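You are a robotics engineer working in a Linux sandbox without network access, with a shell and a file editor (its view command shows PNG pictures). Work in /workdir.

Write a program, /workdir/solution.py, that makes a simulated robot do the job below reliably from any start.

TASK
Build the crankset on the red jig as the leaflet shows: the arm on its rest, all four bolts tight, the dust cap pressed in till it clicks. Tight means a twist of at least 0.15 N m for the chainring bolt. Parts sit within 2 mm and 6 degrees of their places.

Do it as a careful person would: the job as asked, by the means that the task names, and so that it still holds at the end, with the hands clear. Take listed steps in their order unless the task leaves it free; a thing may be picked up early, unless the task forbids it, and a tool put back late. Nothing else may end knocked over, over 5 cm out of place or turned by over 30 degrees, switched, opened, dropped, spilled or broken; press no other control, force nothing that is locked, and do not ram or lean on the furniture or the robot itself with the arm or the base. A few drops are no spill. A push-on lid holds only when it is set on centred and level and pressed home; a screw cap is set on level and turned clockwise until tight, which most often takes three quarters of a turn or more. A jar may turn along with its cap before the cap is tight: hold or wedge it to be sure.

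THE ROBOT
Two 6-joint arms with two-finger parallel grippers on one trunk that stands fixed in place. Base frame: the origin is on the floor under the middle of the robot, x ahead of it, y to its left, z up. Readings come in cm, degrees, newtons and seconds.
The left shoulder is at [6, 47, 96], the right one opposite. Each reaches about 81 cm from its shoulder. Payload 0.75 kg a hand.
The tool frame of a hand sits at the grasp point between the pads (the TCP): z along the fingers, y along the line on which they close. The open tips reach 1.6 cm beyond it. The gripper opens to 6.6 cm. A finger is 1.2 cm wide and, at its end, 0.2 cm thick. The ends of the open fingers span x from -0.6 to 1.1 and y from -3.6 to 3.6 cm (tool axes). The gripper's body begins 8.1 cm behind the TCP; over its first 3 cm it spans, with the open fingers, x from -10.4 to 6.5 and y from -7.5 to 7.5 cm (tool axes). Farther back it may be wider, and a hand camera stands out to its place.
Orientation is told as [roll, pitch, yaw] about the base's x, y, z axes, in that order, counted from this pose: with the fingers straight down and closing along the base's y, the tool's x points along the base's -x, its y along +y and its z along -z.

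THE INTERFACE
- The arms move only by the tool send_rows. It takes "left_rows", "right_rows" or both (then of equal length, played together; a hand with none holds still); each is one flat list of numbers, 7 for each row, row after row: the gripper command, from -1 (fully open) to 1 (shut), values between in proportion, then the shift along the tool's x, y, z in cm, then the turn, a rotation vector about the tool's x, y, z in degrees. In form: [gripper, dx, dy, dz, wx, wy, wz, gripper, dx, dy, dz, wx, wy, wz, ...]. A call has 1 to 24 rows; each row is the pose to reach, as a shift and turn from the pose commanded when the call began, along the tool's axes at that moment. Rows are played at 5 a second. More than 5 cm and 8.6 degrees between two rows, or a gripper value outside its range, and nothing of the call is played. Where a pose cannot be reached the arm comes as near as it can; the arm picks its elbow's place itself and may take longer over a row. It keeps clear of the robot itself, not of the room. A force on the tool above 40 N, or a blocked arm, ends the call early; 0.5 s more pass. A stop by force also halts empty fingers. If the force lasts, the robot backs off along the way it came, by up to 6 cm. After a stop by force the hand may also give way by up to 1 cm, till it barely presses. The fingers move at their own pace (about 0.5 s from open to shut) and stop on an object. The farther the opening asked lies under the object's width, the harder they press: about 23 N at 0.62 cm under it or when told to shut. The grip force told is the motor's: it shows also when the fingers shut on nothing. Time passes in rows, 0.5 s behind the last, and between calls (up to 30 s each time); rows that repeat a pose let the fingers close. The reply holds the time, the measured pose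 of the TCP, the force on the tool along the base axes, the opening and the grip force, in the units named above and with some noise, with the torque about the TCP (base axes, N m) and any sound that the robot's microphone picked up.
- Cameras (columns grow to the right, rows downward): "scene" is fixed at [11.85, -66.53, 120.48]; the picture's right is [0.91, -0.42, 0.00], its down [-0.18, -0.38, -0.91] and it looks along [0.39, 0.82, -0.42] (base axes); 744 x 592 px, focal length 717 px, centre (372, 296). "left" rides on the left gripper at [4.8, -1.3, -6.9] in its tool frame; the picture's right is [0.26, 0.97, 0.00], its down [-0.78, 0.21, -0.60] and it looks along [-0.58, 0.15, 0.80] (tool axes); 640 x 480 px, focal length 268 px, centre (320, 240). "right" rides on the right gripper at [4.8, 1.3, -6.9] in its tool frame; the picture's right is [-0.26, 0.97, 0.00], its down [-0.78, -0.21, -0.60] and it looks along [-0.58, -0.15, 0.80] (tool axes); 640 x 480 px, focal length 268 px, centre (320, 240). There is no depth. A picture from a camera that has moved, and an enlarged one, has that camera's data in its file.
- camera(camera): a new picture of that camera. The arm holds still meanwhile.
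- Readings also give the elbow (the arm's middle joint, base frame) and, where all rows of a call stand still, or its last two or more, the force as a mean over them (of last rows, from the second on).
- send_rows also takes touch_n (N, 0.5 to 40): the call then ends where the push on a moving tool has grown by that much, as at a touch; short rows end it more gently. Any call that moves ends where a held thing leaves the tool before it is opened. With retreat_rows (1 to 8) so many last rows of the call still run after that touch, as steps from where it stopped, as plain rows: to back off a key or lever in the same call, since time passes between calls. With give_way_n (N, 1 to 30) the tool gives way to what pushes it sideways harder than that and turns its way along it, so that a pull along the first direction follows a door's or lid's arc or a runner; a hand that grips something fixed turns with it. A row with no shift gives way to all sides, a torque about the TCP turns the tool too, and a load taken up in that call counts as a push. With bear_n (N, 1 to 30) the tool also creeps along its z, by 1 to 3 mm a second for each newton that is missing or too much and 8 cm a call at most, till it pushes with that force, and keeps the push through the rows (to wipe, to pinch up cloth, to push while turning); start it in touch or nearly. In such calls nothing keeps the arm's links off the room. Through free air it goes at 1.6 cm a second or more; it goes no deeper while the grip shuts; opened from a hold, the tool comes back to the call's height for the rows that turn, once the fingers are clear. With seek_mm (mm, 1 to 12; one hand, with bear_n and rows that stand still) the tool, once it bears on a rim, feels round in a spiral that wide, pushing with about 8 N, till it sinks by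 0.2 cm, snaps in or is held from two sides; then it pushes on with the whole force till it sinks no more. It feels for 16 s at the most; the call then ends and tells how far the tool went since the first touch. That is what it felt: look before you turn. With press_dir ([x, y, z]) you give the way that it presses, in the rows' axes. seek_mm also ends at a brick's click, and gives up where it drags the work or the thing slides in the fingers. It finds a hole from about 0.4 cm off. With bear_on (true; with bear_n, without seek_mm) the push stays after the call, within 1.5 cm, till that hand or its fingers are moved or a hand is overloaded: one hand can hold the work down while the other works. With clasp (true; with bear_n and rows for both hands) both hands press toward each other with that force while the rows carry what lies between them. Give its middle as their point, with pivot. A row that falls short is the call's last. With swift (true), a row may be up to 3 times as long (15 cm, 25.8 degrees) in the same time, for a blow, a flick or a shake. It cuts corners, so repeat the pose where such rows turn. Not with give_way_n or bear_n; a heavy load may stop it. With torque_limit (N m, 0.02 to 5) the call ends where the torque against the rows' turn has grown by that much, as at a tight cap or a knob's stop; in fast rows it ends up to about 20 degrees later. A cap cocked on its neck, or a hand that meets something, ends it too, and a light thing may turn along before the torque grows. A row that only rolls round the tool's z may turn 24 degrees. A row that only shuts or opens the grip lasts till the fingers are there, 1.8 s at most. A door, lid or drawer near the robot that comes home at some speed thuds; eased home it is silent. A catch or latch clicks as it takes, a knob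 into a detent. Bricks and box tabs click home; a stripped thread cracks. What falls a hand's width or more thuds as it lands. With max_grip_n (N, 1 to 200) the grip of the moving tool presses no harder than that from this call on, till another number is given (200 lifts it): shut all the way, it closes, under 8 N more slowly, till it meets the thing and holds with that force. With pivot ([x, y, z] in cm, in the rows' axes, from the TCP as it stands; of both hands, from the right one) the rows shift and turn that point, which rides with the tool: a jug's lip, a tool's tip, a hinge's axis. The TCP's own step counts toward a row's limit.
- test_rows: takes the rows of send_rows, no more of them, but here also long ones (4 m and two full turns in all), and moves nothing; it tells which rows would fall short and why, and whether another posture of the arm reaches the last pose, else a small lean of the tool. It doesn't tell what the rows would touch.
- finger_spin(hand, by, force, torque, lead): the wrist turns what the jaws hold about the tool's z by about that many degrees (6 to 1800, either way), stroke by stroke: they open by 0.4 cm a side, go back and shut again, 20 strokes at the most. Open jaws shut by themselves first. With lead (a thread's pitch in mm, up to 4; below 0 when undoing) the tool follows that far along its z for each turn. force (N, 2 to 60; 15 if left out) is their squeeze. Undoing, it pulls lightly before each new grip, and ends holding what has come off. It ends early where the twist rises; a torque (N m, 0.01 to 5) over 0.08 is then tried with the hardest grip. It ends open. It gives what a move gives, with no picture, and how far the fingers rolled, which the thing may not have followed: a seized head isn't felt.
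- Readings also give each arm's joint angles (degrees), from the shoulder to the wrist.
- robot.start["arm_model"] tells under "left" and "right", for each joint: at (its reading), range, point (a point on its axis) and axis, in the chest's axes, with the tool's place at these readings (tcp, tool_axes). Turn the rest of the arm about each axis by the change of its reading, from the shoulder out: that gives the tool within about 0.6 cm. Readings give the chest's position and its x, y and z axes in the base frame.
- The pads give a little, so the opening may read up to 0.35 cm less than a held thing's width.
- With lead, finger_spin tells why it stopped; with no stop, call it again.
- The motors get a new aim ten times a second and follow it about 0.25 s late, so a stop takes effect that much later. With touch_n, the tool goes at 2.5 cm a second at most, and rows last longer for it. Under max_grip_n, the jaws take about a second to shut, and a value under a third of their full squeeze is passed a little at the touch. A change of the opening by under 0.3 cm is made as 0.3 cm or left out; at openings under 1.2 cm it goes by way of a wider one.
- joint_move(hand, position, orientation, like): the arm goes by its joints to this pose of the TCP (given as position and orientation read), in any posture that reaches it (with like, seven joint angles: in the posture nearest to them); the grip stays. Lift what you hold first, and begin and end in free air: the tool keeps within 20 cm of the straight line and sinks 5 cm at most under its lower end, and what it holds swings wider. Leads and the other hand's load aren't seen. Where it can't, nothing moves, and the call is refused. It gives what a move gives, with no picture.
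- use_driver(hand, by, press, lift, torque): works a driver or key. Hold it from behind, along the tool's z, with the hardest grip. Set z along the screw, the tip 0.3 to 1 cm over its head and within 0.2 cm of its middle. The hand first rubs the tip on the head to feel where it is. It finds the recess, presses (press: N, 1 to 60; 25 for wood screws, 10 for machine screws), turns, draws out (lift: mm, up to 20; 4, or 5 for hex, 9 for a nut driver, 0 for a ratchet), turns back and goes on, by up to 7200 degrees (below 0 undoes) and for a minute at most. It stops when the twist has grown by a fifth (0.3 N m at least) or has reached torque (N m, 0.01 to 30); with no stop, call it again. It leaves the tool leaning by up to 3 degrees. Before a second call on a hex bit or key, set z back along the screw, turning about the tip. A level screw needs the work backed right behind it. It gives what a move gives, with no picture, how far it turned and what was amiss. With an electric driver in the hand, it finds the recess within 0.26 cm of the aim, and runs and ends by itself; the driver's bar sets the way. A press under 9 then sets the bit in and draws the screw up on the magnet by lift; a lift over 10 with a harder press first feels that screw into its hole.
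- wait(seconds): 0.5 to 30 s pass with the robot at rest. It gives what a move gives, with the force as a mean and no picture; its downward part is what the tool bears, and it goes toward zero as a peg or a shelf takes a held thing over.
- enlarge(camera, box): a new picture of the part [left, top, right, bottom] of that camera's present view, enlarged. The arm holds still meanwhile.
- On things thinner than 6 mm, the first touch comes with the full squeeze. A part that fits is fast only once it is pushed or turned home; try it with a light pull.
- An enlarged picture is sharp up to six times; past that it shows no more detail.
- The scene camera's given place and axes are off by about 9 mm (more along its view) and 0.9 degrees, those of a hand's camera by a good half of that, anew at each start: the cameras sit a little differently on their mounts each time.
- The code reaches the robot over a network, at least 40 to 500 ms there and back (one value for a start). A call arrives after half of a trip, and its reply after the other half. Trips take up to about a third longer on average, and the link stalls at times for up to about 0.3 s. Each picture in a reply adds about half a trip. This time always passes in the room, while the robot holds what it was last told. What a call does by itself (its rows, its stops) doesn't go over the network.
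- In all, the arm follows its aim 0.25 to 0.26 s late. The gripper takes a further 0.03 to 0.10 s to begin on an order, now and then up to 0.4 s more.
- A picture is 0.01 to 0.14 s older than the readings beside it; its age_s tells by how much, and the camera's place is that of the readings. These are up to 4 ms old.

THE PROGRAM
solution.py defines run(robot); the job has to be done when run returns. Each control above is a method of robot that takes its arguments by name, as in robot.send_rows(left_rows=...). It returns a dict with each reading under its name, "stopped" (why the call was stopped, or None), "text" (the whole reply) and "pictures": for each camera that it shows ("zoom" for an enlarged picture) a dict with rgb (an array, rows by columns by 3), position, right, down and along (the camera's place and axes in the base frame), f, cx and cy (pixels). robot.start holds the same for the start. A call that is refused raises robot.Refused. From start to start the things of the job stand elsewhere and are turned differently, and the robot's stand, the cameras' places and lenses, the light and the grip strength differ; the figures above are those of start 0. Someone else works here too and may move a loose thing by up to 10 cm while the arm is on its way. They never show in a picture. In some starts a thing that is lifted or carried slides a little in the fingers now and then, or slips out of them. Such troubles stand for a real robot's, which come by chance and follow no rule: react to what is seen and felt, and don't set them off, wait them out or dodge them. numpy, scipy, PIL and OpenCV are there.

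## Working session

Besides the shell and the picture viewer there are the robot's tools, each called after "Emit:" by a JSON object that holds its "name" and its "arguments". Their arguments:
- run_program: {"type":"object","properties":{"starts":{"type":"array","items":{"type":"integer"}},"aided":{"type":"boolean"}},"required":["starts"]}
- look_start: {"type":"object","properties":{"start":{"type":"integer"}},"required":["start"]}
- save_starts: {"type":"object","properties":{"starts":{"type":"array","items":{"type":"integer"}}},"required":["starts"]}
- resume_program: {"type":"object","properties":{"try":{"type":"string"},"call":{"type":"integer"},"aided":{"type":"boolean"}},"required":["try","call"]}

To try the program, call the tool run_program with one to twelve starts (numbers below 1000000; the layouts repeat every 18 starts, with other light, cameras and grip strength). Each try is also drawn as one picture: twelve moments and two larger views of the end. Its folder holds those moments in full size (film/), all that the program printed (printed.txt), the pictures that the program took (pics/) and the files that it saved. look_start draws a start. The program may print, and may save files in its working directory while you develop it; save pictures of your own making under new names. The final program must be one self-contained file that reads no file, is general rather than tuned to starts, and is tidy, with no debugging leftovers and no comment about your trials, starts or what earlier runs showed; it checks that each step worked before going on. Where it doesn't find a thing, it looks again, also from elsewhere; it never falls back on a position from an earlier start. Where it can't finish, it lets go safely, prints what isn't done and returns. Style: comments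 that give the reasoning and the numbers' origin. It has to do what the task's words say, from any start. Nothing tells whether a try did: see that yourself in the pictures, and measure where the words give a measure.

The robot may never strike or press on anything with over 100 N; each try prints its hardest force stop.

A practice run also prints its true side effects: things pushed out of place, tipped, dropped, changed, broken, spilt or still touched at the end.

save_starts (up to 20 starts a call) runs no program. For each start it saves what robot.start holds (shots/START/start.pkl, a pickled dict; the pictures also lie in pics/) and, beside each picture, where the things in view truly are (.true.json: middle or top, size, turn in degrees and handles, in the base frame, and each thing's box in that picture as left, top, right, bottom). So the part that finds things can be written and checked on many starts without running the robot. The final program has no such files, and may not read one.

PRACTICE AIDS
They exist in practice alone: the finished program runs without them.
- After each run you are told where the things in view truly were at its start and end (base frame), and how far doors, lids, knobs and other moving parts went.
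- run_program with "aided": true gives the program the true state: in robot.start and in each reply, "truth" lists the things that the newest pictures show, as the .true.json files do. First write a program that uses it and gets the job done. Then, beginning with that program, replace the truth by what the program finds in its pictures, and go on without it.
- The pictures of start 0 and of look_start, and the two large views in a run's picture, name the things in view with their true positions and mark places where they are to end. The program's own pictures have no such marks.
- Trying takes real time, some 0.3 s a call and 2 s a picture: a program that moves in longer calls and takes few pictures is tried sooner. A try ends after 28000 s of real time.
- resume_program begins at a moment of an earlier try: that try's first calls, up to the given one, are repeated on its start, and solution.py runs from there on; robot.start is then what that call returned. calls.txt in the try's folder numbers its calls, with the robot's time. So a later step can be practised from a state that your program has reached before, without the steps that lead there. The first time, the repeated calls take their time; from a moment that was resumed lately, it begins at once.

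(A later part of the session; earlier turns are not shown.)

View /tmp/a.png

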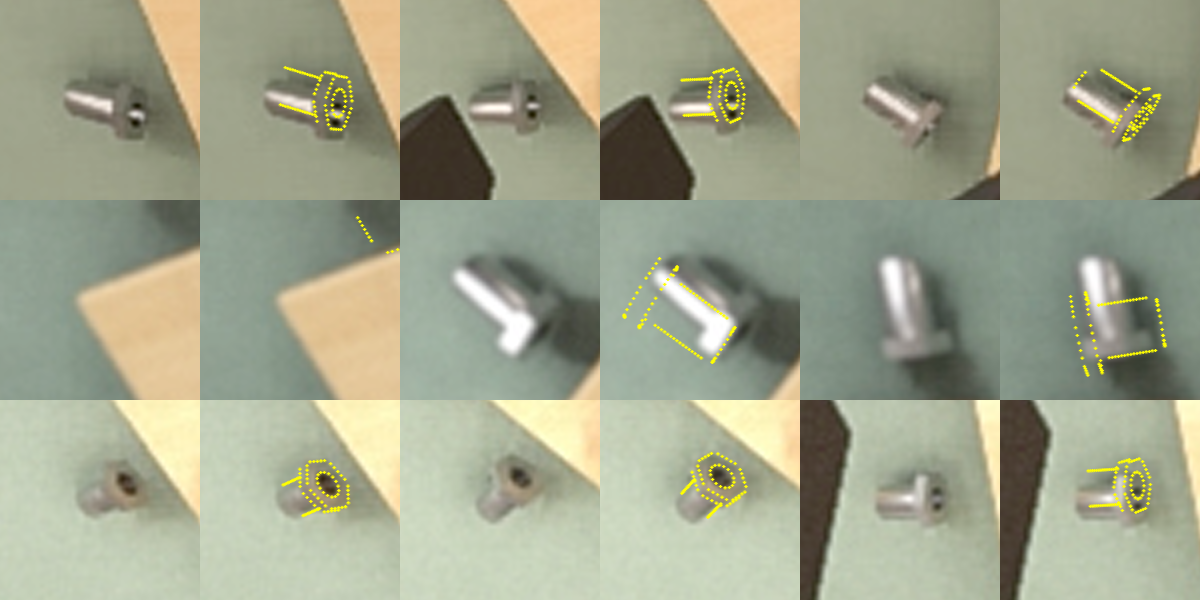

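```bash
cd /workdir && wc -l src/*.py dev/*.py && cat src/a_geom.py src/b_kin.py
```

```text
    92 src/a_geom.py
    86 src/b_kin.py
   289 src/c_vision.py
   260 src/d_shapes.py
   154 src/e_calib.py
    86 src/f_room.py
   303 src/g_arm.py
   198 src/h_survey.py
   225 src/i_handle.py
   270 src/j_job.py
    12 src/z_run.py
    52 dev/base.py
    15 dev/cal4.py
    16 dev/e1.py
    63 dev/e10.py
    24 dev/e11.py
    34 dev/e12.py
    33 dev/e13.py
    52 dev/e14.py
    17 dev/e15.py
    34 dev/e2.py
    26 dev/e3.py
    34 dev/e4.py
    15 dev/e5.py
    22 dev/e6.py
    37 dev/e7.py
    34 dev/e8.py
    34 dev/e9.py
    65 dev/fitfing.py
    57 dev/fitjig.py
    19 dev/kin.py
    35 dev/kin2.py
    31 dev/log.py
    27 dev/main.py
     9 dev/map.py
   109 dev/off.py
    50 dev/plan18.py
    11 dev/sheet.py
     8 dev/sub.py
    88 dev/vis.py
  3026 total
import cv2
import numpy as np
from scipy.optimize import least_squares
from scipy.spatial.transform import Rotation

cv2.setNumThreads(1)

# ---------------------------------------------------------------------------------------------
# Geometry.  Lengths are in cm, angles in degrees, poses are 4 x 4 matrices.
# ---------------------------------------------------------------------------------------------

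inv = np.linalg.inv
norm = np.linalg.norm
UP = np.array([0.0, 0.0, 1.0])
FINGERS_DOWN = np.diag([-1.0, 1.0, -1.0, 1.0])  # the tool at roll = pitch = yaw = 0


def shift(x=0.0, y=0.0, z=0.0):
    m = np.eye(4)
    m[:3, 3] = x, y, z
    return m


def turn(axis, angle):
    """Rotation about the x (0), y (1) or z (2) axis."""
    c, s = np.cos(np.radians(angle)), np.sin(np.radians(angle))
    i, j = (axis + 1) % 3, (axis + 2) % 3
    m = np.eye(4)
    m[i, i], m[i, j], m[j, i], m[j, j] = c, -s, s, c
    return m


def flat(x, y, z, yaw=0.0):
    """Pose of a thing that lies level."""
    return shift(x, y, z) @ turn(2, yaw)


def from_steps(v):
    """Pose(s) from [shift, rotation vector]."""
    v = np.asarray(v, float)
    m = np.tile(np.eye(4), v.shape[:-1] + (1, 1))
    m[..., :3, :3] = Rotation.from_rotvec(v[..., 3:], degrees=True).as_matrix()
    m[..., :3, 3] = v[..., :3]
    return m


def to_steps(m):
    return np.r_[m[:3, 3], Rotation.from_matrix(m[:3, :3]).as_rotvec(degrees=True)]


def apply(m, points):
    return np.asarray(points, float) @ m[:3, :3].T + m[:3, 3]


def place_of(m):
    return m[:3, 3].copy()


def yaw_of(m):
    return np.degrees(np.arctan2(m[1, 0], m[0, 0]))


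def tilt_of(m):
    return np.degrees(np.arccos(np.clip(m[2, 2], -1, 1)))


def wrap(angle, period=360.0):
    return (angle + period / 2) % period - period / 2


def polar(radius, angle, z=0.0):
    a = np.radians(angle)
    return np.stack(np.broadcast_arrays(radius * np.cos(a), radius * np.sin(a), z), -1)


def ball(centre, radius):
    return np.asarray(centre) + radius * np.vstack([np.eye(3), -np.eye(3)])


def frame(x_axis, y_axis, z_axis, origin):
    """The nearest proper pose to three rounded axes."""
    u, _, v = np.linalg.svd(np.array([x_axis, y_axis, z_axis], float).T)
    m = shift(*origin)
    m[:3, :3] = u @ v
    return m


def tool_axes(heading, lean):
    """Fingers down, but leaning about their closing line so that they point toward `heading`."""
    return turn(2, heading) @ turn(1, -lean) @ FINGERS_DOWN


# ---------------------------------------------------------------------------------------------
# Kinematics.  Link lengths are those of robot.start["arm_model"].
# ---------------------------------------------------------------------------------------------

LINKS = ((2, (0, 0, 0)), (1, (6, 0, 30)), (1, (20, 0, 0)),
         (0, (10, 0, 0)), (1, (10.5, 0, 0)), (0, (9.47, 0, 0)))
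UPPER_ARM, FOREARM, HAND = np.hypot(6, 30), 30.0, 19.97
KINK = np.arctan2(6, 30)
FLANGE_TO_TOOL = turn(1, 90)


def forward(shoulder, q):
    """Tool pose for waist, shoulder, elbow, forearm roll, wrist pitch and wrist roll."""
    m = shift(*shoulder)
    for (axis, link), angle in zip(LINKS, q - np.array([0, 0, 90, 0, 0, 0])):
        m = m @ turn(axis, angle) @ shift(*link)
    return m @ FLANGE_TO_TOOL


def wrist_of(tool):
    return tool[..., :3, 3] - HAND * tool[..., :3, 2]


def backward(shoulder, tool):
    """The joint angles for a tool pose (or for each of many), elbow up."""
    x, y, z = np.moveaxis(wrist_of(tool) - shoulder, -1, 0)
    waist = np.arctan2(y, x)
    bend = np.arccos(np.clip((x * x + y * y + z * z - UPPER_ARM ** 2 - FOREARM ** 2)
                             / (2 * UPPER_ARM * FOREARM), -1, 1))
    lift = (np.arctan2(np.hypot(x, y), z)
            - np.arctan2(FOREARM * np.sin(bend), UPPER_ARM + FOREARM * np.cos(bend)))
    forearm = Rotation.from_euler("ZY", np.c_[waist.ravel(), np.ravel(lift + bend) - np.pi / 2])
    r = (forearm.inv().as_matrix().reshape(tool.shape[:-2] + (3, 3))
         @ (tool @ FLANGE_TO_TOOL.T)[..., :3, :3])
    return np.degrees(np.stack([waist, lift - KINK, bend + KINK,
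                                np.arctan2(r[..., 1, 0], -r[..., 2, 0]),
                                np.arccos(np.clip(r[..., 0, 0], -1, 1)),
                                np.arctan2(r[..., 0, 1], r[..., 0, 2])], -1))


class Model:
    """One arm's geometry: what its joint readings mean, and where its camera sits."""

    def __init__(self, side):
        self.side = side
        self.shoulder = np.array([6.0, 47.0 if side == "left" else -47.0, 96.0])
        self.mount = nominal_mount(side)
        self.gains = np.ones(3, np.float32)
        self.width = 6.6
        self.set_offsets(np.zeros(6))

    def set_offsets(self, offsets):
        """The joints' zeros turn the hand by degrees, yet its tips are read right within mm."""
        q = np.array([0, 10, 80, 0, 90, 0.0])
        self.offsets = offsets
        self.base = self.shoulder + (forward(self.shoulder, q)
                                     - forward(self.shoulder, q + offsets))[:3, 3]

    def set_level(self, rise):
        """Make both arms agree on the table's height."""
        self.base = self.base + rise * UP

    def true_pose(self, q):
        return forward(self.base, q + self.offsets)

    def joints_for(self, tool):
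        return backward(self.base, tool) - self.offsets


def nominal_mount(side):
    """Hand camera in the tool frame, as the pictures' data give it."""
    s = 1 if side == "right" else -1
    return frame((-0.256 * s, 0.967, 0), (-0.776, -0.205 * s, -0.597),
                 (-0.577, -0.153 * s, 0.802), (4.785, 1.265 * s, -6.93))


def read_pose(reply, side):
    m = shift(*reply[side + "_position"])
    m[:3, :3] = Rotation.from_euler("xyz", reply[side + "_orientation"], degrees=True).as_matrix()
    return m @ FINGERS_DOWN


def camera_pose(picture):
    return frame(picture["right"], picture["down"], picture["along"], picture["position"])
```

```bash
cd /workdir && cat src/c_vision.py src/d_shapes.py
```

```text
# ---------------------------------------------------------------------------------------------
# Seeing.  The metal parts mirror their surroundings, so they are found by their edges: a shape
# is a list of edge points with their directions, which is matched and then fitted to a picture.
# ---------------------------------------------------------------------------------------------


def arc(centre, radius, count, start=0.0, end=360.0):
    a = start + (np.arange(count) + 0.5) * (end - start) / count
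    return np.c_[np.asarray(centre) + polar(radius, a), polar(np.sign(end - start), a + 90)]


def segment(a, b, count, margin=0.1):
    a, b = np.asarray(a, float), np.asarray(b, float)
    t = np.linspace(margin, 1 - margin, count)[:, None] if count != 1 else np.array([[0.5]])
    return np.c_[a + t * (b - a), np.tile((b - a) / norm(b - a), (count, 1))]


def moved(m, edges):
    return np.c_[apply(m, edges[:, :3]), edges[:, 3:] @ m[:3, :3].T]


def prism(corners, bottom, top, eye, count, margin=0.1):
    """Top edges of an upright prism (corners counter-clockwise), and the foot where it shows."""
    edges = []
    for a, b in zip(corners, np.roll(corners, -1, 0)):
        edges.append(segment((*a[:2], top), (*b[:2], top), count, margin))
        if (eye[0] - a[0]) * (b[1] - a[1]) - (eye[1] - a[1]) * (b[0] - a[0]) > 0:
            edges.append(segment((*a[:2], bottom), (*b[:2], bottom), count, margin))
    return np.vstack(edges)


def plate(outline, bottom, top, eye):
    """Silhouette of a flat plate (material left of its outline): the foot where a wall shows."""
    shows = ((eye - outline[:, :3]) * np.cross(outline[:, 3:], UP)).sum(1) > 0
    edges = outline.copy()
    edges[:, 2] = np.where(shows, bottom, top)
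    return edges


def facing(eye, radius, z, count, half=75):
    """The arc of a circle about the z axis that lies toward `eye`."""
    toward = np.degrees(np.arctan2(eye[1], eye[0]))
    return arc((0, 0, z), radius, count, toward - half, toward + half)


def wall(eye, radius, bottom, top, sides, foot):
    """The two side lines of a cylinder about the z axis, and the near arc of its foot."""
    far = np.hypot(eye[0], eye[1])
    if far < 1.3 * radius:
        return np.zeros((0, 6))
    toward, half = np.degrees(np.arctan2(eye[1], eye[0])), np.degrees(np.arccos(radius / far))
    return np.vstack([segment(polar(radius, a, bottom), polar(radius, a, top), sides, 0.15)
                      for a in (toward - half, toward + half)]
                     + [facing(eye, radius, bottom, foot, half)])


def unhidden(edges, eye, drums):
    """Leave out the points that lie behind upright cylinders (x, y, radius, bottom, top)."""
    p, keep = edges[:, :3], np.ones(len(edges), bool)
    d = eye - p
    a = (d[:, :2] ** 2).sum(1) + 1e-9
    dz = np.where(np.abs(d[:, 2]) < 1e-9, 1e-9, d[:, 2])
    for x, y, radius, bottom, top in drums:
        o = p[:, :2] - (x, y)
        b = (o * d[:, :2]).sum(1)
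        room = b * b - a * ((o * o).sum(1) - (radius - 0.01) ** 2)
        root = np.sqrt(np.maximum(room, 0))
        t0, t1 = (bottom + 0.01 - p[:, 2]) / dz, (top - 0.01 - p[:, 2]) / dz
        enter = np.maximum.reduce([(-b - root) / a, np.minimum(t0, t1), 0 * a])
        keep &= (room <= 0) | (enter >= np.minimum((-b + root) / a, np.maximum(t0, t1)))
    return edges[keep]


def behind(points, eye, body, margin=0.0):
    """Which points a convex body hides.  A body: outward normals, and a point on each face."""
    normals, anchors = (np.array(part, float) for part in body)
    room = (normals * anchors).sum(1) + margin - points @ normals.T
    rate = (eye - points) @ normals.T
    t = room / np.where(np.abs(rate) < 1e-9, 1e-9, rate)
    return np.where(rate < 0, t, 0).max(-1).clip(0) < np.where(rate >= 0, t, 1).min(-1)


def finger_bodies(width):
    return [([(0, 0, 1), (0, -s, -0.097), (0, s, 0.45), (1, 0, 0.215), (-1, 0, 0.352)],
             [(0, 0, 1.6), (0, s * width / 2, 1.6), (0, s * (width / 2 + 0.25), 1.6),
              (0.8, 0, 1.6), (-0.15, 0, 1.6)]) for s in (1, -1)]


def sample(image, at, border=cv2.BORDER_REPLICATE):
    at = at.astype(np.float32)
    if at.ndim == 2:
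        return sample(image, at[:, None], border)[:, 0] if len(at) else image[:0, 0]
    return np.concatenate([cv2.remap(image, at[i:i + 30000, :, 0], at[i:i + 30000, :, 1],
                                     cv2.INTER_LINEAR, borderMode=border)
                           for i in range(0, len(at), 30000)])


class View:
    """A hand camera's picture, with the arm's joint angles when it was taken."""

    def __init__(self, arm, picture):
        self.arm, self.width = arm, arm.width
        self.rgb = np.asarray(picture["rgb"])
        self.f = picture["f"]
        self.centre = np.array([picture["cx"], picture["cy"]]) - 0.5
        self.size = np.array(self.rgb.shape[1::-1])
        self.q = backward(arm.shoulder, camera_pose(picture) @ inv(nominal_mount(arm.side)))
        # The square root evens out edges in light and in shade.
        self.image = cv2.GaussianBlur(np.sqrt(self.rgb.astype(np.float32) / 255), (0, 0), 0.8)
        self.flows = {}

    @property
    def tool(self):
        return self.arm.true_pose(self.q)

    @property
    def camera(self):
        return self.tool @ self.arm.mount

    def project(self, in_camera):
        return self.centre + self.f * in_camera[..., :2] / np.maximum(in_camera[..., 2:], 0.3)

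    def pixels(self, points):
        p = np.asarray(points, float)
        return self.project(apply(inv(self.camera), p.reshape(-1, 3))).reshape(p.shape[:-1] + (2,))

    def on_level(self, pixels, z):
        """Where the rays through these pixels meet the level z."""
        c, p = self.camera, (np.asarray(pixels, float) - self.centre) / self.f
        rays = np.concatenate([p, np.ones(p.shape[:-1] + (1,))], -1) @ c[:3, :3].T
        return c[:3, 3] + rays * ((z - c[2, 3]) / np.minimum(rays[..., 2:], -1e-3))

    def shows(self, points, margin=0.04):
        """Which of these points lie in the picture and not behind a finger."""
        u = self.pixels(points)
        seen = np.all((u > 3) & (u < self.size - 4), -1)
        for body in finger_bodies(self.width):
            seen &= ~behind(apply(inv(self.tool), points), self.arm.mount[:3, 3], body, margin)
        return seen

    def trace(self, m, edges):
        """Pixels and picture normals of edge points whose frame is m in the camera's."""
        u = self.project(apply(m, edges[:, :3]))
        d = self.project(apply(m, edges[:, :3] + 0.01 * edges[:, 3:])) - u
        d /= norm(d, axis=1)[:, None] + 1e-12
        return u, np.c_[d[:, 1], -d[:, 0]]

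    def edges_of(self, shape, pose):
        edges = shape(apply(inv(pose), self.camera[:3, 3]))
        return edges[self.shows(apply(pose, edges[:, :3]))]

    def scale(self, point):
        """Pixels to the cm at that point."""
        return self.f / max(apply(inv(self.camera), point)[2], 1.0)

    def flow(self, blur):
        """Edge direction at each pixel (as a doubled angle), the same for weak and strong edges."""
        if blur not in self.flows:
            if 0 not in self.flows:
                gx, gy = (cv2.Sobel(self.image, -1, *k, scale=1 / 8) for k in ((1, 0), (0, 1)))
                xx, xy, yy = (gx * gx).sum(2), (gx * gy).sum(2), (gy * gy).sum(2)
                grain = 6 * np.median((xx + yy)[::4, ::4]) + 4e-5
                self.flows[0] = np.dstack([xx - yy, 2 * xy]) / (xx + yy + grain)[..., None]
            if blur:
                self.flows[blur] = cv2.GaussianBlur(self.flows[0], (0, 0), blur)
        return self.flows[blur]

    def nearest_edges(self, u, n, reach, image=None):
        """The strongest step within `reach` pixels along each normal; near ones count more."""
        s = np.arange(-np.ceil(reach) - 1.5, np.ceil(reach) + 1.51, 0.5)
        v = sample(self.image if image is None else image, u[:, None] + n[:, None] * s[:, None])
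        g = (v[:, 4:] - v[:, :-4]) / 2
        g = norm(g, axis=2) if g.ndim == 3 else np.maximum(g, 0)
        s, rows = s[2:-2], np.arange(len(u))
        peaks = (g[:, 1:-1] >= g[:, :-2]) & (g[:, 1:-1] >= g[:, 2:])
        k = np.argmax(peaks * np.sqrt(g[:, 1:-1]) * np.exp(-0.5 * (s[1:-1] / reach) ** 2), 1) + 1
        a, b, c = g[rows, k - 1], g[rows, k], g[rows, k + 1]
        off = s[k] + 0.5 * np.clip(0.5 * (a - c) / np.minimum(a - 2 * b + c, -1e-9), -1, 1)
        found = u + n * off[:, None]
        along = (sample(self.flow(0), found) * doubled(n)).sum(1)
        return found, peaks[rows, k - 1] & (along > 0.35)


def doubled(n):
    return np.stack([n[..., 0] ** 2 - n[..., 1] ** 2, 2 * n[..., 0] * n[..., 1]], -1)


def likeness(view, edges, poses, blur):
    """For each of many poses, how well the picture's edges run along the shape's (-1 to 1)."""
    m = (inv(view.camera) @ poses).astype(np.float32)
    e = edges.astype(np.float32)
    p = e[:, :3] @ m[:, :3, :3].transpose(0, 2, 1) + m[:, None, :3, 3]
    t = e[:, 3:] @ m[:, :3, :3].transpose(0, 2, 1)
    d = t[..., :2] * p[..., 2:] - p[..., :2] * t[..., 2:]
    d /= np.sqrt(d[..., :1] ** 2 + d[..., 1:] ** 2) + 1e-9
    seen = sample(view.flow(blur), view.project(p), cv2.BORDER_CONSTANT)
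    return -(seen * doubled(d)).sum((1, 2)) / max(len(edges), 1)


def climb(score, spread, count=500, rounds=6):
    """Cross-entropy search: draw around the best guesses so far.  score(guesses, 0..1)."""
    rng, spread = np.random.default_rng(0), np.asarray(spread, float)
    guesses = rng.normal(size=(3 * count, len(spread))) * spread
    guesses[0] = 0
    for i in range(rounds):
        best = guesses[np.argsort(-score(guesses, i / rounds))[:30]]
        scatter = 0.4 * np.cov(best.T) + np.diag(spread ** 2) * 1e-4 + 1e-12 * np.eye(len(spread))
        noise = rng.normal(size=(count, len(spread))) @ np.linalg.cholesky(scatter).T
        guesses = np.vstack([best, best[rng.integers(30, size=count)] + noise])
    return guesses[np.argmax(score(guesses, 0.999))]


class Fit:
    """A shape's pose, the share of its edge points that were found, and those points."""

    def __init__(self, pose, share, seen, sights):
        self.pose, self.share, self.seen, self.sights = pose, share, seen, sights


def fit(views, shape, pose, spread, reaches=(4, 3, 2, 2), prior=None, image=None):
    """Draw a shape onto the nearest edges.  spread: how far it may leave `prior`, in its axes."""
    prior, weight = pose if prior is None else prior, 1 / np.asarray(spread, float) ** 2
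    for reach in reaches:
        sights, total = [], 0
        for view in views:
            edges = view.edges_of(shape, pose)
            total += len(edges)
            if len(edges):
                u, n = view.trace(inv(view.camera) @ pose, edges)
                found, ok = view.nearest_edges(u, n, reach, image)
                sights.append((view, edges[ok, :3], found[ok], n[ok]))
        near = 0
        for _ in range(4):
            h, g, near = np.diag(weight), weight * to_steps(inv(prior) @ pose), 0
            for view, points, found, n in sights:
                m = inv(view.camera) @ pose
                p = apply(m, points)
                miss = ((view.project(p) - found) * n).sum(1)
                pull = (view.f / p[:, 2:]
                        * np.c_[n, -(n * p[:, :2]).sum(1) / p[:, 2]]) @ m[:3, :3]
                j = np.c_[pull, np.radians(np.cross(points, pull))]
                # Neighbouring points err alike, so all of them count as some 30 free ones.
                sigma = max(0.5, reach / 4)
                w = min(1, 30 / max(len(miss), 1)) / (sigma ** 2 + miss ** 2)
                h, g = h + j.T @ (w[:, None] * j), g + j.T @ (w * miss)
                near += (np.abs(miss) < max(0.8, 0.012 * view.scale(pose[:3, 3]))).sum()
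            pose = pose @ from_steps(-np.linalg.solve(h, g))
    return Fit(pose, near / max(total, 1), total, sights)


def find(view, shape, guess, spread, prior_spread=None, count=500):
    """Search about a guess, then fit.  The shape is searched in all axes with a spread."""
    spread = np.asarray(spread, float)
    edges = view.edges_of(shape, guess)
    if len(edges) < 8:
        return Fit(guess, 0.0, len(edges), [])
    edges = edges[::max(1, len(edges) // 110)]
    coarse = 4 if view.scale(guess[:3, 3]) * spread[:2].max() > 12 else 2

    def score(steps, stage):
        blur = (coarse, 2, 1)[int(3 * stage)]
        return (likeness(view, edges, guess @ from_steps(steps), blur)
                - 0.002 * ((steps / spread) ** 2).sum(1))

    pose = guess @ from_steps(climb(score, spread, count))
    return fit([view], shape, pose, spread if prior_spread is None else prior_spread,
               (3, 2, 2), guess)


def scan(view, shape, guess, radius, yaws=(0,), keep=3):
    """The likeliest level poses within `radius` of a guess, best first."""
    step = 2.5 / view.scale(guess[:3, 3])
    line = np.arange(-radius, radius + step, step)
    grid = np.stack(np.meshgrid(line, line), -1).reshape(-1, 2)
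    moves = from_steps(np.c_[grid, np.zeros((len(grid), 4))])
    scores = []
    for yaw in yaws:
        pose = guess @ turn(2, yaw)
        edges = shape(apply(inv(pose), view.camera[:3, 3]))
        scores.append(likeness(view, edges[::max(1, len(edges) // 60)], moves @ pose, 2))
    scores, poses = np.array(scores), []
    for _ in range(keep):
        k, i = np.unravel_index(np.argmax(scores), scores.shape)
        poses.append(moves[i] @ guess @ turn(2, yaws[k]))
        alike = np.abs(wrap(np.array(yaws) - yaws[k])) < 45
        scores[np.ix_(alike, norm(grid - grid[i], axis=1) < max(0.3, 3 * step))] = -1
    return poses


# ---------------------------------------------------------------------------------------------
# The things of the job, with their measured sizes.  A shape gives the edges seen from `eye`.
# ---------------------------------------------------------------------------------------------

TABLE = 74.0
HOLE_ANGLES = (45.0, 135.0, 225.0, 315.0)
HOLES = polar(5.2, np.array(HOLE_ANGLES))  # a 104 mm bolt circle

# Jig: origin on the table amid the four posts, x toward the rest.
PLATE = np.array([(-6.18, -6.18), (18.98, -6.18), (18.98, 6.18), (-6.18, 6.18)])
PLATE_TOP, POST_TOP, POST_RADIUS = 1.16, 4.2, 1.205
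POCKET_FLATS = 1.44
REST_X, REST_TOP = 14.5, 6.3
JIG_DRUMS = ([(x, y, POST_RADIUS, PLATE_TOP, POST_TOP) for x, y, _ in HOLES]
             + [(REST_X, 0, POST_RADIUS, PLATE_TOP, REST_TOP)])

# Crank board: origin on the table under its middle, x along the crank's arm, y away from us.
BOARD = np.array([(-16.0, -10.0), (16.0, -10.0), (16.0, 10.0), (-16.0, 10.0)])
BOARD_TOP = 1.7


def hexagon(flats, first_corner=0.0):
    return polar(flats / np.sqrt(3), first_corner + 60 * np.arange(6))


def finger_edges(width):
    """The three sharp outlines of each finger: its end, its back and its outer front."""
    edges = []
    for s in (1, -1):
        def point(x, out, z):
            return x, s * (width / 2 + out), z
        for a, b, count in ((point(0.78, 0, 1.6), point(-0.15, 0, 1.6), 8),
                            (point(-0.15, 0, 1.6), point(-2.3, 0.594, -4.5), 20),
                            (point(1.68, 1.97, -2.5), point(0.816, 0.244, 1.6), 20)):
            edges.append(segment(*((b, a) if s > 0 else (a, b)), count, 0.8 / count))
    return np.vstack(edges)


def jig_shape(eye):
    edges = [prism(PLATE, 0.2, PLATE_TOP, eye, 22, 0.04), arc((REST_X, 0, REST_TOP), POST_RADIUS, 20)]
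    for hole in HOLES:
        edges.append(arc(hole + POST_TOP * UP, POST_RADIUS, 30))
    return unhidden(np.vstack(edges), eye, JIG_DRUMS)


def board_shape(eye):
    return prism(BOARD, 0.25, BOARD_TOP, eye, 36, 0.03)


def about(shape, m):
    """The same shape, told in a frame that lies at m in its own."""
    return lambda eye: moved(inv(m), shape(apply(m, eye)))


NUT_FLATS, FLANGE, NUT_HEIGHT, BARREL = 1.4, 0.3, 1.68, 0.492
SPACER_RADIUS, SPACER_HEIGHT = 0.79, 0.355
BOLT_LENGTH, SHANK_LENGTH, HEAD_RADIUS, SHANK_RADIUS = 1.9, 1.1, 0.65, 0.39
CAP_RADIUS, CAP_HEIGHT, PLUG_LENGTH = 1.4, 1.3, 0.6
RING_THICKNESS, SPIDER_THICKNESS, HUB_TOP = 0.3, 0.5, 2.7

# Heights over the table at which the parts sit on the jig.
NUT_SEAT = POST_TOP - FLANGE
NUT_TOP = NUT_SEAT + NUT_HEIGHT
SPACER_SEAT = POST_TOP + RING_THICKNESS
LARGE_RING_SEAT = SPACER_SEAT + SPACER_HEIGHT
CRANK_SEAT = LARGE_RING_SEAT + RING_THICKNESS


def post_shape(eye):
    return np.vstack([arc((0, 0, 0), POST_RADIUS, 48),
                      prism(hexagon(POCKET_FLATS, 30), 0, 0, np.zeros(3), 6, 0.15)])


def barrel_shape(eye, bottom=FLANGE, foot=10):
    """What shows of a sleeve nut above the level `bottom`."""
    return np.vstack([wall(eye, BARREL, bottom, NUT_HEIGHT - 0.15, 7, foot),
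                      arc((0, 0, NUT_HEIGHT), 0.437, 28), arc((0, 0, NUT_HEIGHT), 0.372, 24)])


def nut_shape(eye):
    return unhidden(np.vstack([prism(hexagon(NUT_FLATS), 0, FLANGE, eye, 6, 0.15), barrel_shape(eye)]),
                    eye, [(0, 0, BARREL - 0.01, FLANGE, NUT_HEIGHT - 0.12)])


def nut_side_shape(eye):
    far, near = (0, FLANGE) if eye[2] > 0 else (FLANGE, 0)
    edges = [prism(hexagon(NUT_FLATS), far, near, eye, 5, 0.15), arc((0, 0, 0), 0.372, 16),
             wall(eye, BARREL, FLANGE, NUT_HEIGHT, 16, 0), arc((0, 0, NUT_HEIGHT), 0.437, 22)]
    return unhidden(np.vstack(edges), eye, [(0, 0, BARREL - 0.01, FLANGE, NUT_HEIGHT),
                                            (0, 0, NUT_FLATS / 2, 0, FLANGE)])


def spacer_shape(eye):
    return np.vstack([arc((0, 0, SPACER_HEIGHT), SPACER_RADIUS, 48),
                      wall(eye, SPACER_RADIUS, 0, SPACER_HEIGHT, 0, 18),
                      arc((0, 0, SPACER_HEIGHT), 0.565, 30)])


def head_shape(eye):
    """A bolt's head: its rounded rim shows as the flat's edge in front, as an outline behind."""
    return np.vstack([facing(-eye, 0.639, 1.86, 24, 85), facing(eye, 0.591, BOLT_LENGTH, 20, 80),
                      wall(eye, HEAD_RADIUS, SHANK_LENGTH, 1.8, 6, 18),
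                      arc((0, 0, BOLT_LENGTH), 0.373, 24)])


def bolt_shape(eye):
    shank = wall(eye, SHANK_RADIUS, 0.13, SHANK_LENGTH, 6, 10)
    return np.vstack([head_shape(eye), unhidden(shank, eye, [(0, 0, HEAD_RADIUS, SHANK_LENGTH, 1.8)])])


def bolt_side_shape(eye):
    edges = [wall(eye, SHANK_RADIUS, 0, SHANK_LENGTH, 12, 0), arc((0, 0, 0), 0.3, 16),
             wall(eye, HEAD_RADIUS, SHANK_LENGTH, BOLT_LENGTH, 10, 0),
             arc((0, 0, SHANK_LENGTH), HEAD_RADIUS, 30), arc((0, 0, BOLT_LENGTH), 0.6, 30)]
    return unhidden(np.vstack(edges), eye, [(0, 0, SHANK_RADIUS - 0.01, 0, SHANK_LENGTH),
                                            (0, 0, HEAD_RADIUS - 0.01, SHANK_LENGTH, BOLT_LENGTH)])


def cap_shape(eye):
    return np.vstack([arc((0, 0, CAP_HEIGHT - 0.15), CAP_RADIUS, 48),
                      wall(eye, CAP_RADIUS, PLUG_LENGTH, CAP_HEIGHT - 0.15, 0, 18),
                      arc((0, 0, CAP_HEIGHT), CAP_RADIUS - 0.15, 40)])


def lobe_shape(eye):
    """The end of one of the spider's arms, in a sleeve nut's frame with x outward."""
    lobe = moved(shift(-5.2, 0, NUT_HEIGHT + 0.07), LOBE_OUTLINE)
    return np.vstack([plate(lobe, lobe[0, 2] - SPIDER_THICKNESS, lobe[0, 2], eye),
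                      arc((0, 0, lobe[0, 2]), 0.53, 24), arc((0, 0, NUT_HEIGHT), 0.372, 24)])


def hub_shape(eye):
    return np.vstack([arc((0, 0, HUB_TOP), 1.87, 40), arc((0, 0, HUB_TOP), 1.145, 40)])


def stack_shape(level):
    """The jig with its four nuts, of which all above `level` shows."""
    def shape(eye):
        nuts = [moved(shift(*seat), barrel_shape(eye - seat, level - NUT_SEAT, 0))
                for seat in HOLES + NUT_SEAT * UP]
        return np.vstack(nuts + [jig_shape(eye)[::2]] * (level == POST_TOP))
    return shape


def ring_shape(teeth, inner, pitch, tip):
    """A chainring: origin in the middle of its underside, holes at 45 degrees to the axes."""
    outline = []
    for hole, a in zip(HOLES, HOLE_ANGLES):
        outline += [arc(hole, 0.545, 14, 360, 0), arc(hole, 0.93, 10, a + 105, a + 255),
                    arc((0, 0, 0), inner, 14, a + 76, a + 14)]
    for a in np.arange(teeth) * 360 / teeth:
        outline += [arc(polar(pitch, a), 0.408, 3, a + 255, a + 105),
                    arc((0, 0, 0), tip, 1, a, a + 360 / teeth)]
    outline = np.vstack(outline)
    return lambda eye: plate(outline, 0, RING_THICKNESS, eye)


LOBE_OUTLINE = np.vstack([segment((2.75, -1.34, 0), (5.33, -1.01, 0), 8),
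                          arc((5.2, 0, 0), 1.016, 12, -80, 80),
                          segment((5.33, 1.01, 0), (2.75, 1.34, 0), 8)])
SPIDER_OUTLINE = np.vstack([moved(turn(2, a), LOBE_OUTLINE) for a in HOLE_ANGLES])
SPIDER_HOLES = np.vstack([arc(hole + SPIDER_THICKNESS * UP, 0.53, 16) for hole in HOLES])
ARM_OUTLINE = np.vstack([segment((2, -1.79, 0), (17, -1.14, 0), 26, 0.02),
                         arc((17, 0, 0), 1.14, 10, -85, 85),
                         segment((17, 1.14, 0), (2, 1.79, 0), 26, 0.02)])
ARM_BODY = ([(0, 0, 1), (0, 0, -1), (-1, 0, 0), (1, 0, 0), (0.04, 1, 0), (0.04, -1, 0)],
            [(0, 0, 2.6), (0, 0, 1.1), (0, 0, 0), (18, 0, 0), (0, 1.9, 0), (0, -1.9, 0)])


def crank_shape(eye):
    """The crank: origin amid the spider's underside, x along the arm."""
    spider = np.vstack([plate(SPIDER_OUTLINE, 0.02, SPIDER_THICKNESS, eye), SPIDER_HOLES])
    spider = unhidden(spider[~behind(spider[:, :3], eye, ARM_BODY, 0.1)], eye,
                      [(0, 0, 2.0, 0.6, HUB_TOP)])
    return np.vstack([spider, plate(ARM_OUTLINE, 1.23, 2.57, eye), arc((17, 0, 2.57), 0.77, 12),
                      arc((0, 0, HUB_TOP), 1.87, 24), arc((0, 0, HUB_TOP), 1.145, 24)])


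# ---------------------------------------------------------------------------------------------
# How each kind of part is taken.  Grasps are tabled by heading (in the part's frame) and lean.
# ---------------------------------------------------------------------------------------------

HEADING_STEP = 10
HEADINGS = np.arange(0, 360, HEADING_STEP)
LEANS = np.arange(0, 56, 5)


def grasp_at(point, heading, lean):
    """The fingers astride `point`, their lowest corners level with it.

    A finger's end runs from x = -0.15 to 0.8.  Leaning, the part goes toward the lower corner.
    """
    sine = np.sin(np.radians(lean))
    drop = (0.475 - 0.4 * abs(sine)) * abs(sine)
    return shift(*(point + drop * UP)) @ tool_axes(heading, lean) @ shift(-0.32 - 0.4 * sine, 0, -1.6)


class Kind:
    """width: between the pads.  period: the turn that leaves it the same.  blocks: its bulk.
    grip(heading): where the fingers' ends go and which way the hand leans (1 or -1), or None."""

    def __init__(self, name, shape, width, period, blocks, grip):
        self.name, self.shape, self.width, self.period = name, shape, width, period
        self.blocks = np.array(blocks, float)
        self.round = period == HEADING_STEP
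        x, _, _, half, _, radius, _, top = self.blocks[0]
        self.middle, self.size = np.array([x, 0, top / 2]), np.hypot(half + radius, top / 2)
        self.small = self.size < 3
        self.depth_tolerance = 0.07 if top < 1 else 0.14
        self.upright, self.forms = self, [self]
        self.grasps = np.tile(np.eye(4), (len(HEADINGS), len(LEANS), 1, 1))
        self.taken = np.array([grip(heading) is not None for heading in HEADINGS])
        for i in np.flatnonzero(self.taken):
            point, way = grip(HEADINGS[i])
            self.grasps[i] = [grasp_at(np.array(point), HEADINGS[i], way * lean) for lean in LEANS]

    def may_lie(self, shape, tilt, height, grip, slant):
        """Add the form in which it lies on its side, its foot toward x and `height` up.

        The hand comes from the top end's side, `grip` from the foot, camera down or camera up.
        Let go with less than `slant`, the part rocks onto its foot.
        """
        lie = shift(self.middle[2], 0, height) @ turn(1, -tilt) @ turn(2, 30)
        point = (self.middle[2] - grip, 0, 0.12)
        form = Kind(self.name, about(shape, inv(lie)), self.width, 360,
                    [(0, 0, 0, 0.25, 0, 0.75, 0, 1.4)], {0: (point, 1), 180: (point, -1)}.get)
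        form.upright, form.slants = self, np.linspace(0, slant, 4)
        form.stood = np.array([shift(z=0.012 * s) @ turn(1, -s) @ turn(2, 30) @ inv(lie)
                               for s in form.slants])
        self.forms.append(form)


def pillar(x, y, radius, bottom, top):
    """A block is (x, y, yaw, half length, half width, corner radius, bottom, top)."""
    return x, y, 0, 0, 0, radius, bottom, top


def rim_grip(radius):
    """A ring is pinched across its rim, midway between two lobes."""
    return lambda h: (polar(radius, h + 90, -0.15), 1) if h % 90 == 0 else None


NUT = Kind("sleeve nut", nut_shape, 2 * BARREL, 60, [pillar(0, 0, 0.8, 0, NUT_HEIGHT)],
           lambda h: ((0, 0, 0.55), 1))
SPACER = Kind("spacer", spacer_shape, 2 * SPACER_RADIUS, HEADING_STEP,
              [pillar(0, 0, SPACER_RADIUS, 0, SPACER_HEIGHT + 0.2)], lambda h: ((0, 0, 0.0), 1))
BOLT = Kind("bolt", bolt_shape, 2 * HEAD_RADIUS, HEADING_STEP,
            [pillar(0, 0, HEAD_RADIUS, 0, BOLT_LENGTH)], lambda h: ((0, 0, 1.3), 1))
CAP = Kind("dust cap", cap_shape, 2 * CAP_RADIUS, HEADING_STEP,
           [pillar(0, 0, CAP_RADIUS, 0, CAP_HEIGHT)], lambda h: ((0, 0, 0.68), 1))
SMALL_RING = Kind("small chainring", ring_shape(32, 5.5, 6.45, 6.74), 0.95, 90,
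                  [pillar(0, 0, 6.74, 0, RING_THICKNESS)], rim_grip(6.05))
LARGE_RING = Kind("large chainring", ring_shape(40, 6.8, 8.06, 8.35), 1.26, 90,
                  [pillar(0, 0, 8.35, 0, RING_THICKNESS)], rim_grip(7.5))
CRANK = Kind("crank", crank_shape, 3.4, 360,
             [(8.5, 0, 0, 8.5, 0, 1.7, 0, HUB_TOP), (0, 0, 45, 5.2, 0, 1.1, 0, SPIDER_THICKNESS),
              (0, 0, 135, 5.2, 0, 1.1, 0, SPIDER_THICKNESS)],
             lambda h: ((4.5, 0, 1.15), 1) if h % 180 == 0 else None)
NUT.may_lie(nut_side_shape, 99, 0.74, 1.1, 24)
BOLT.may_lie(bolt_side_shape, 90, 0.58, 1.6, 6)
```

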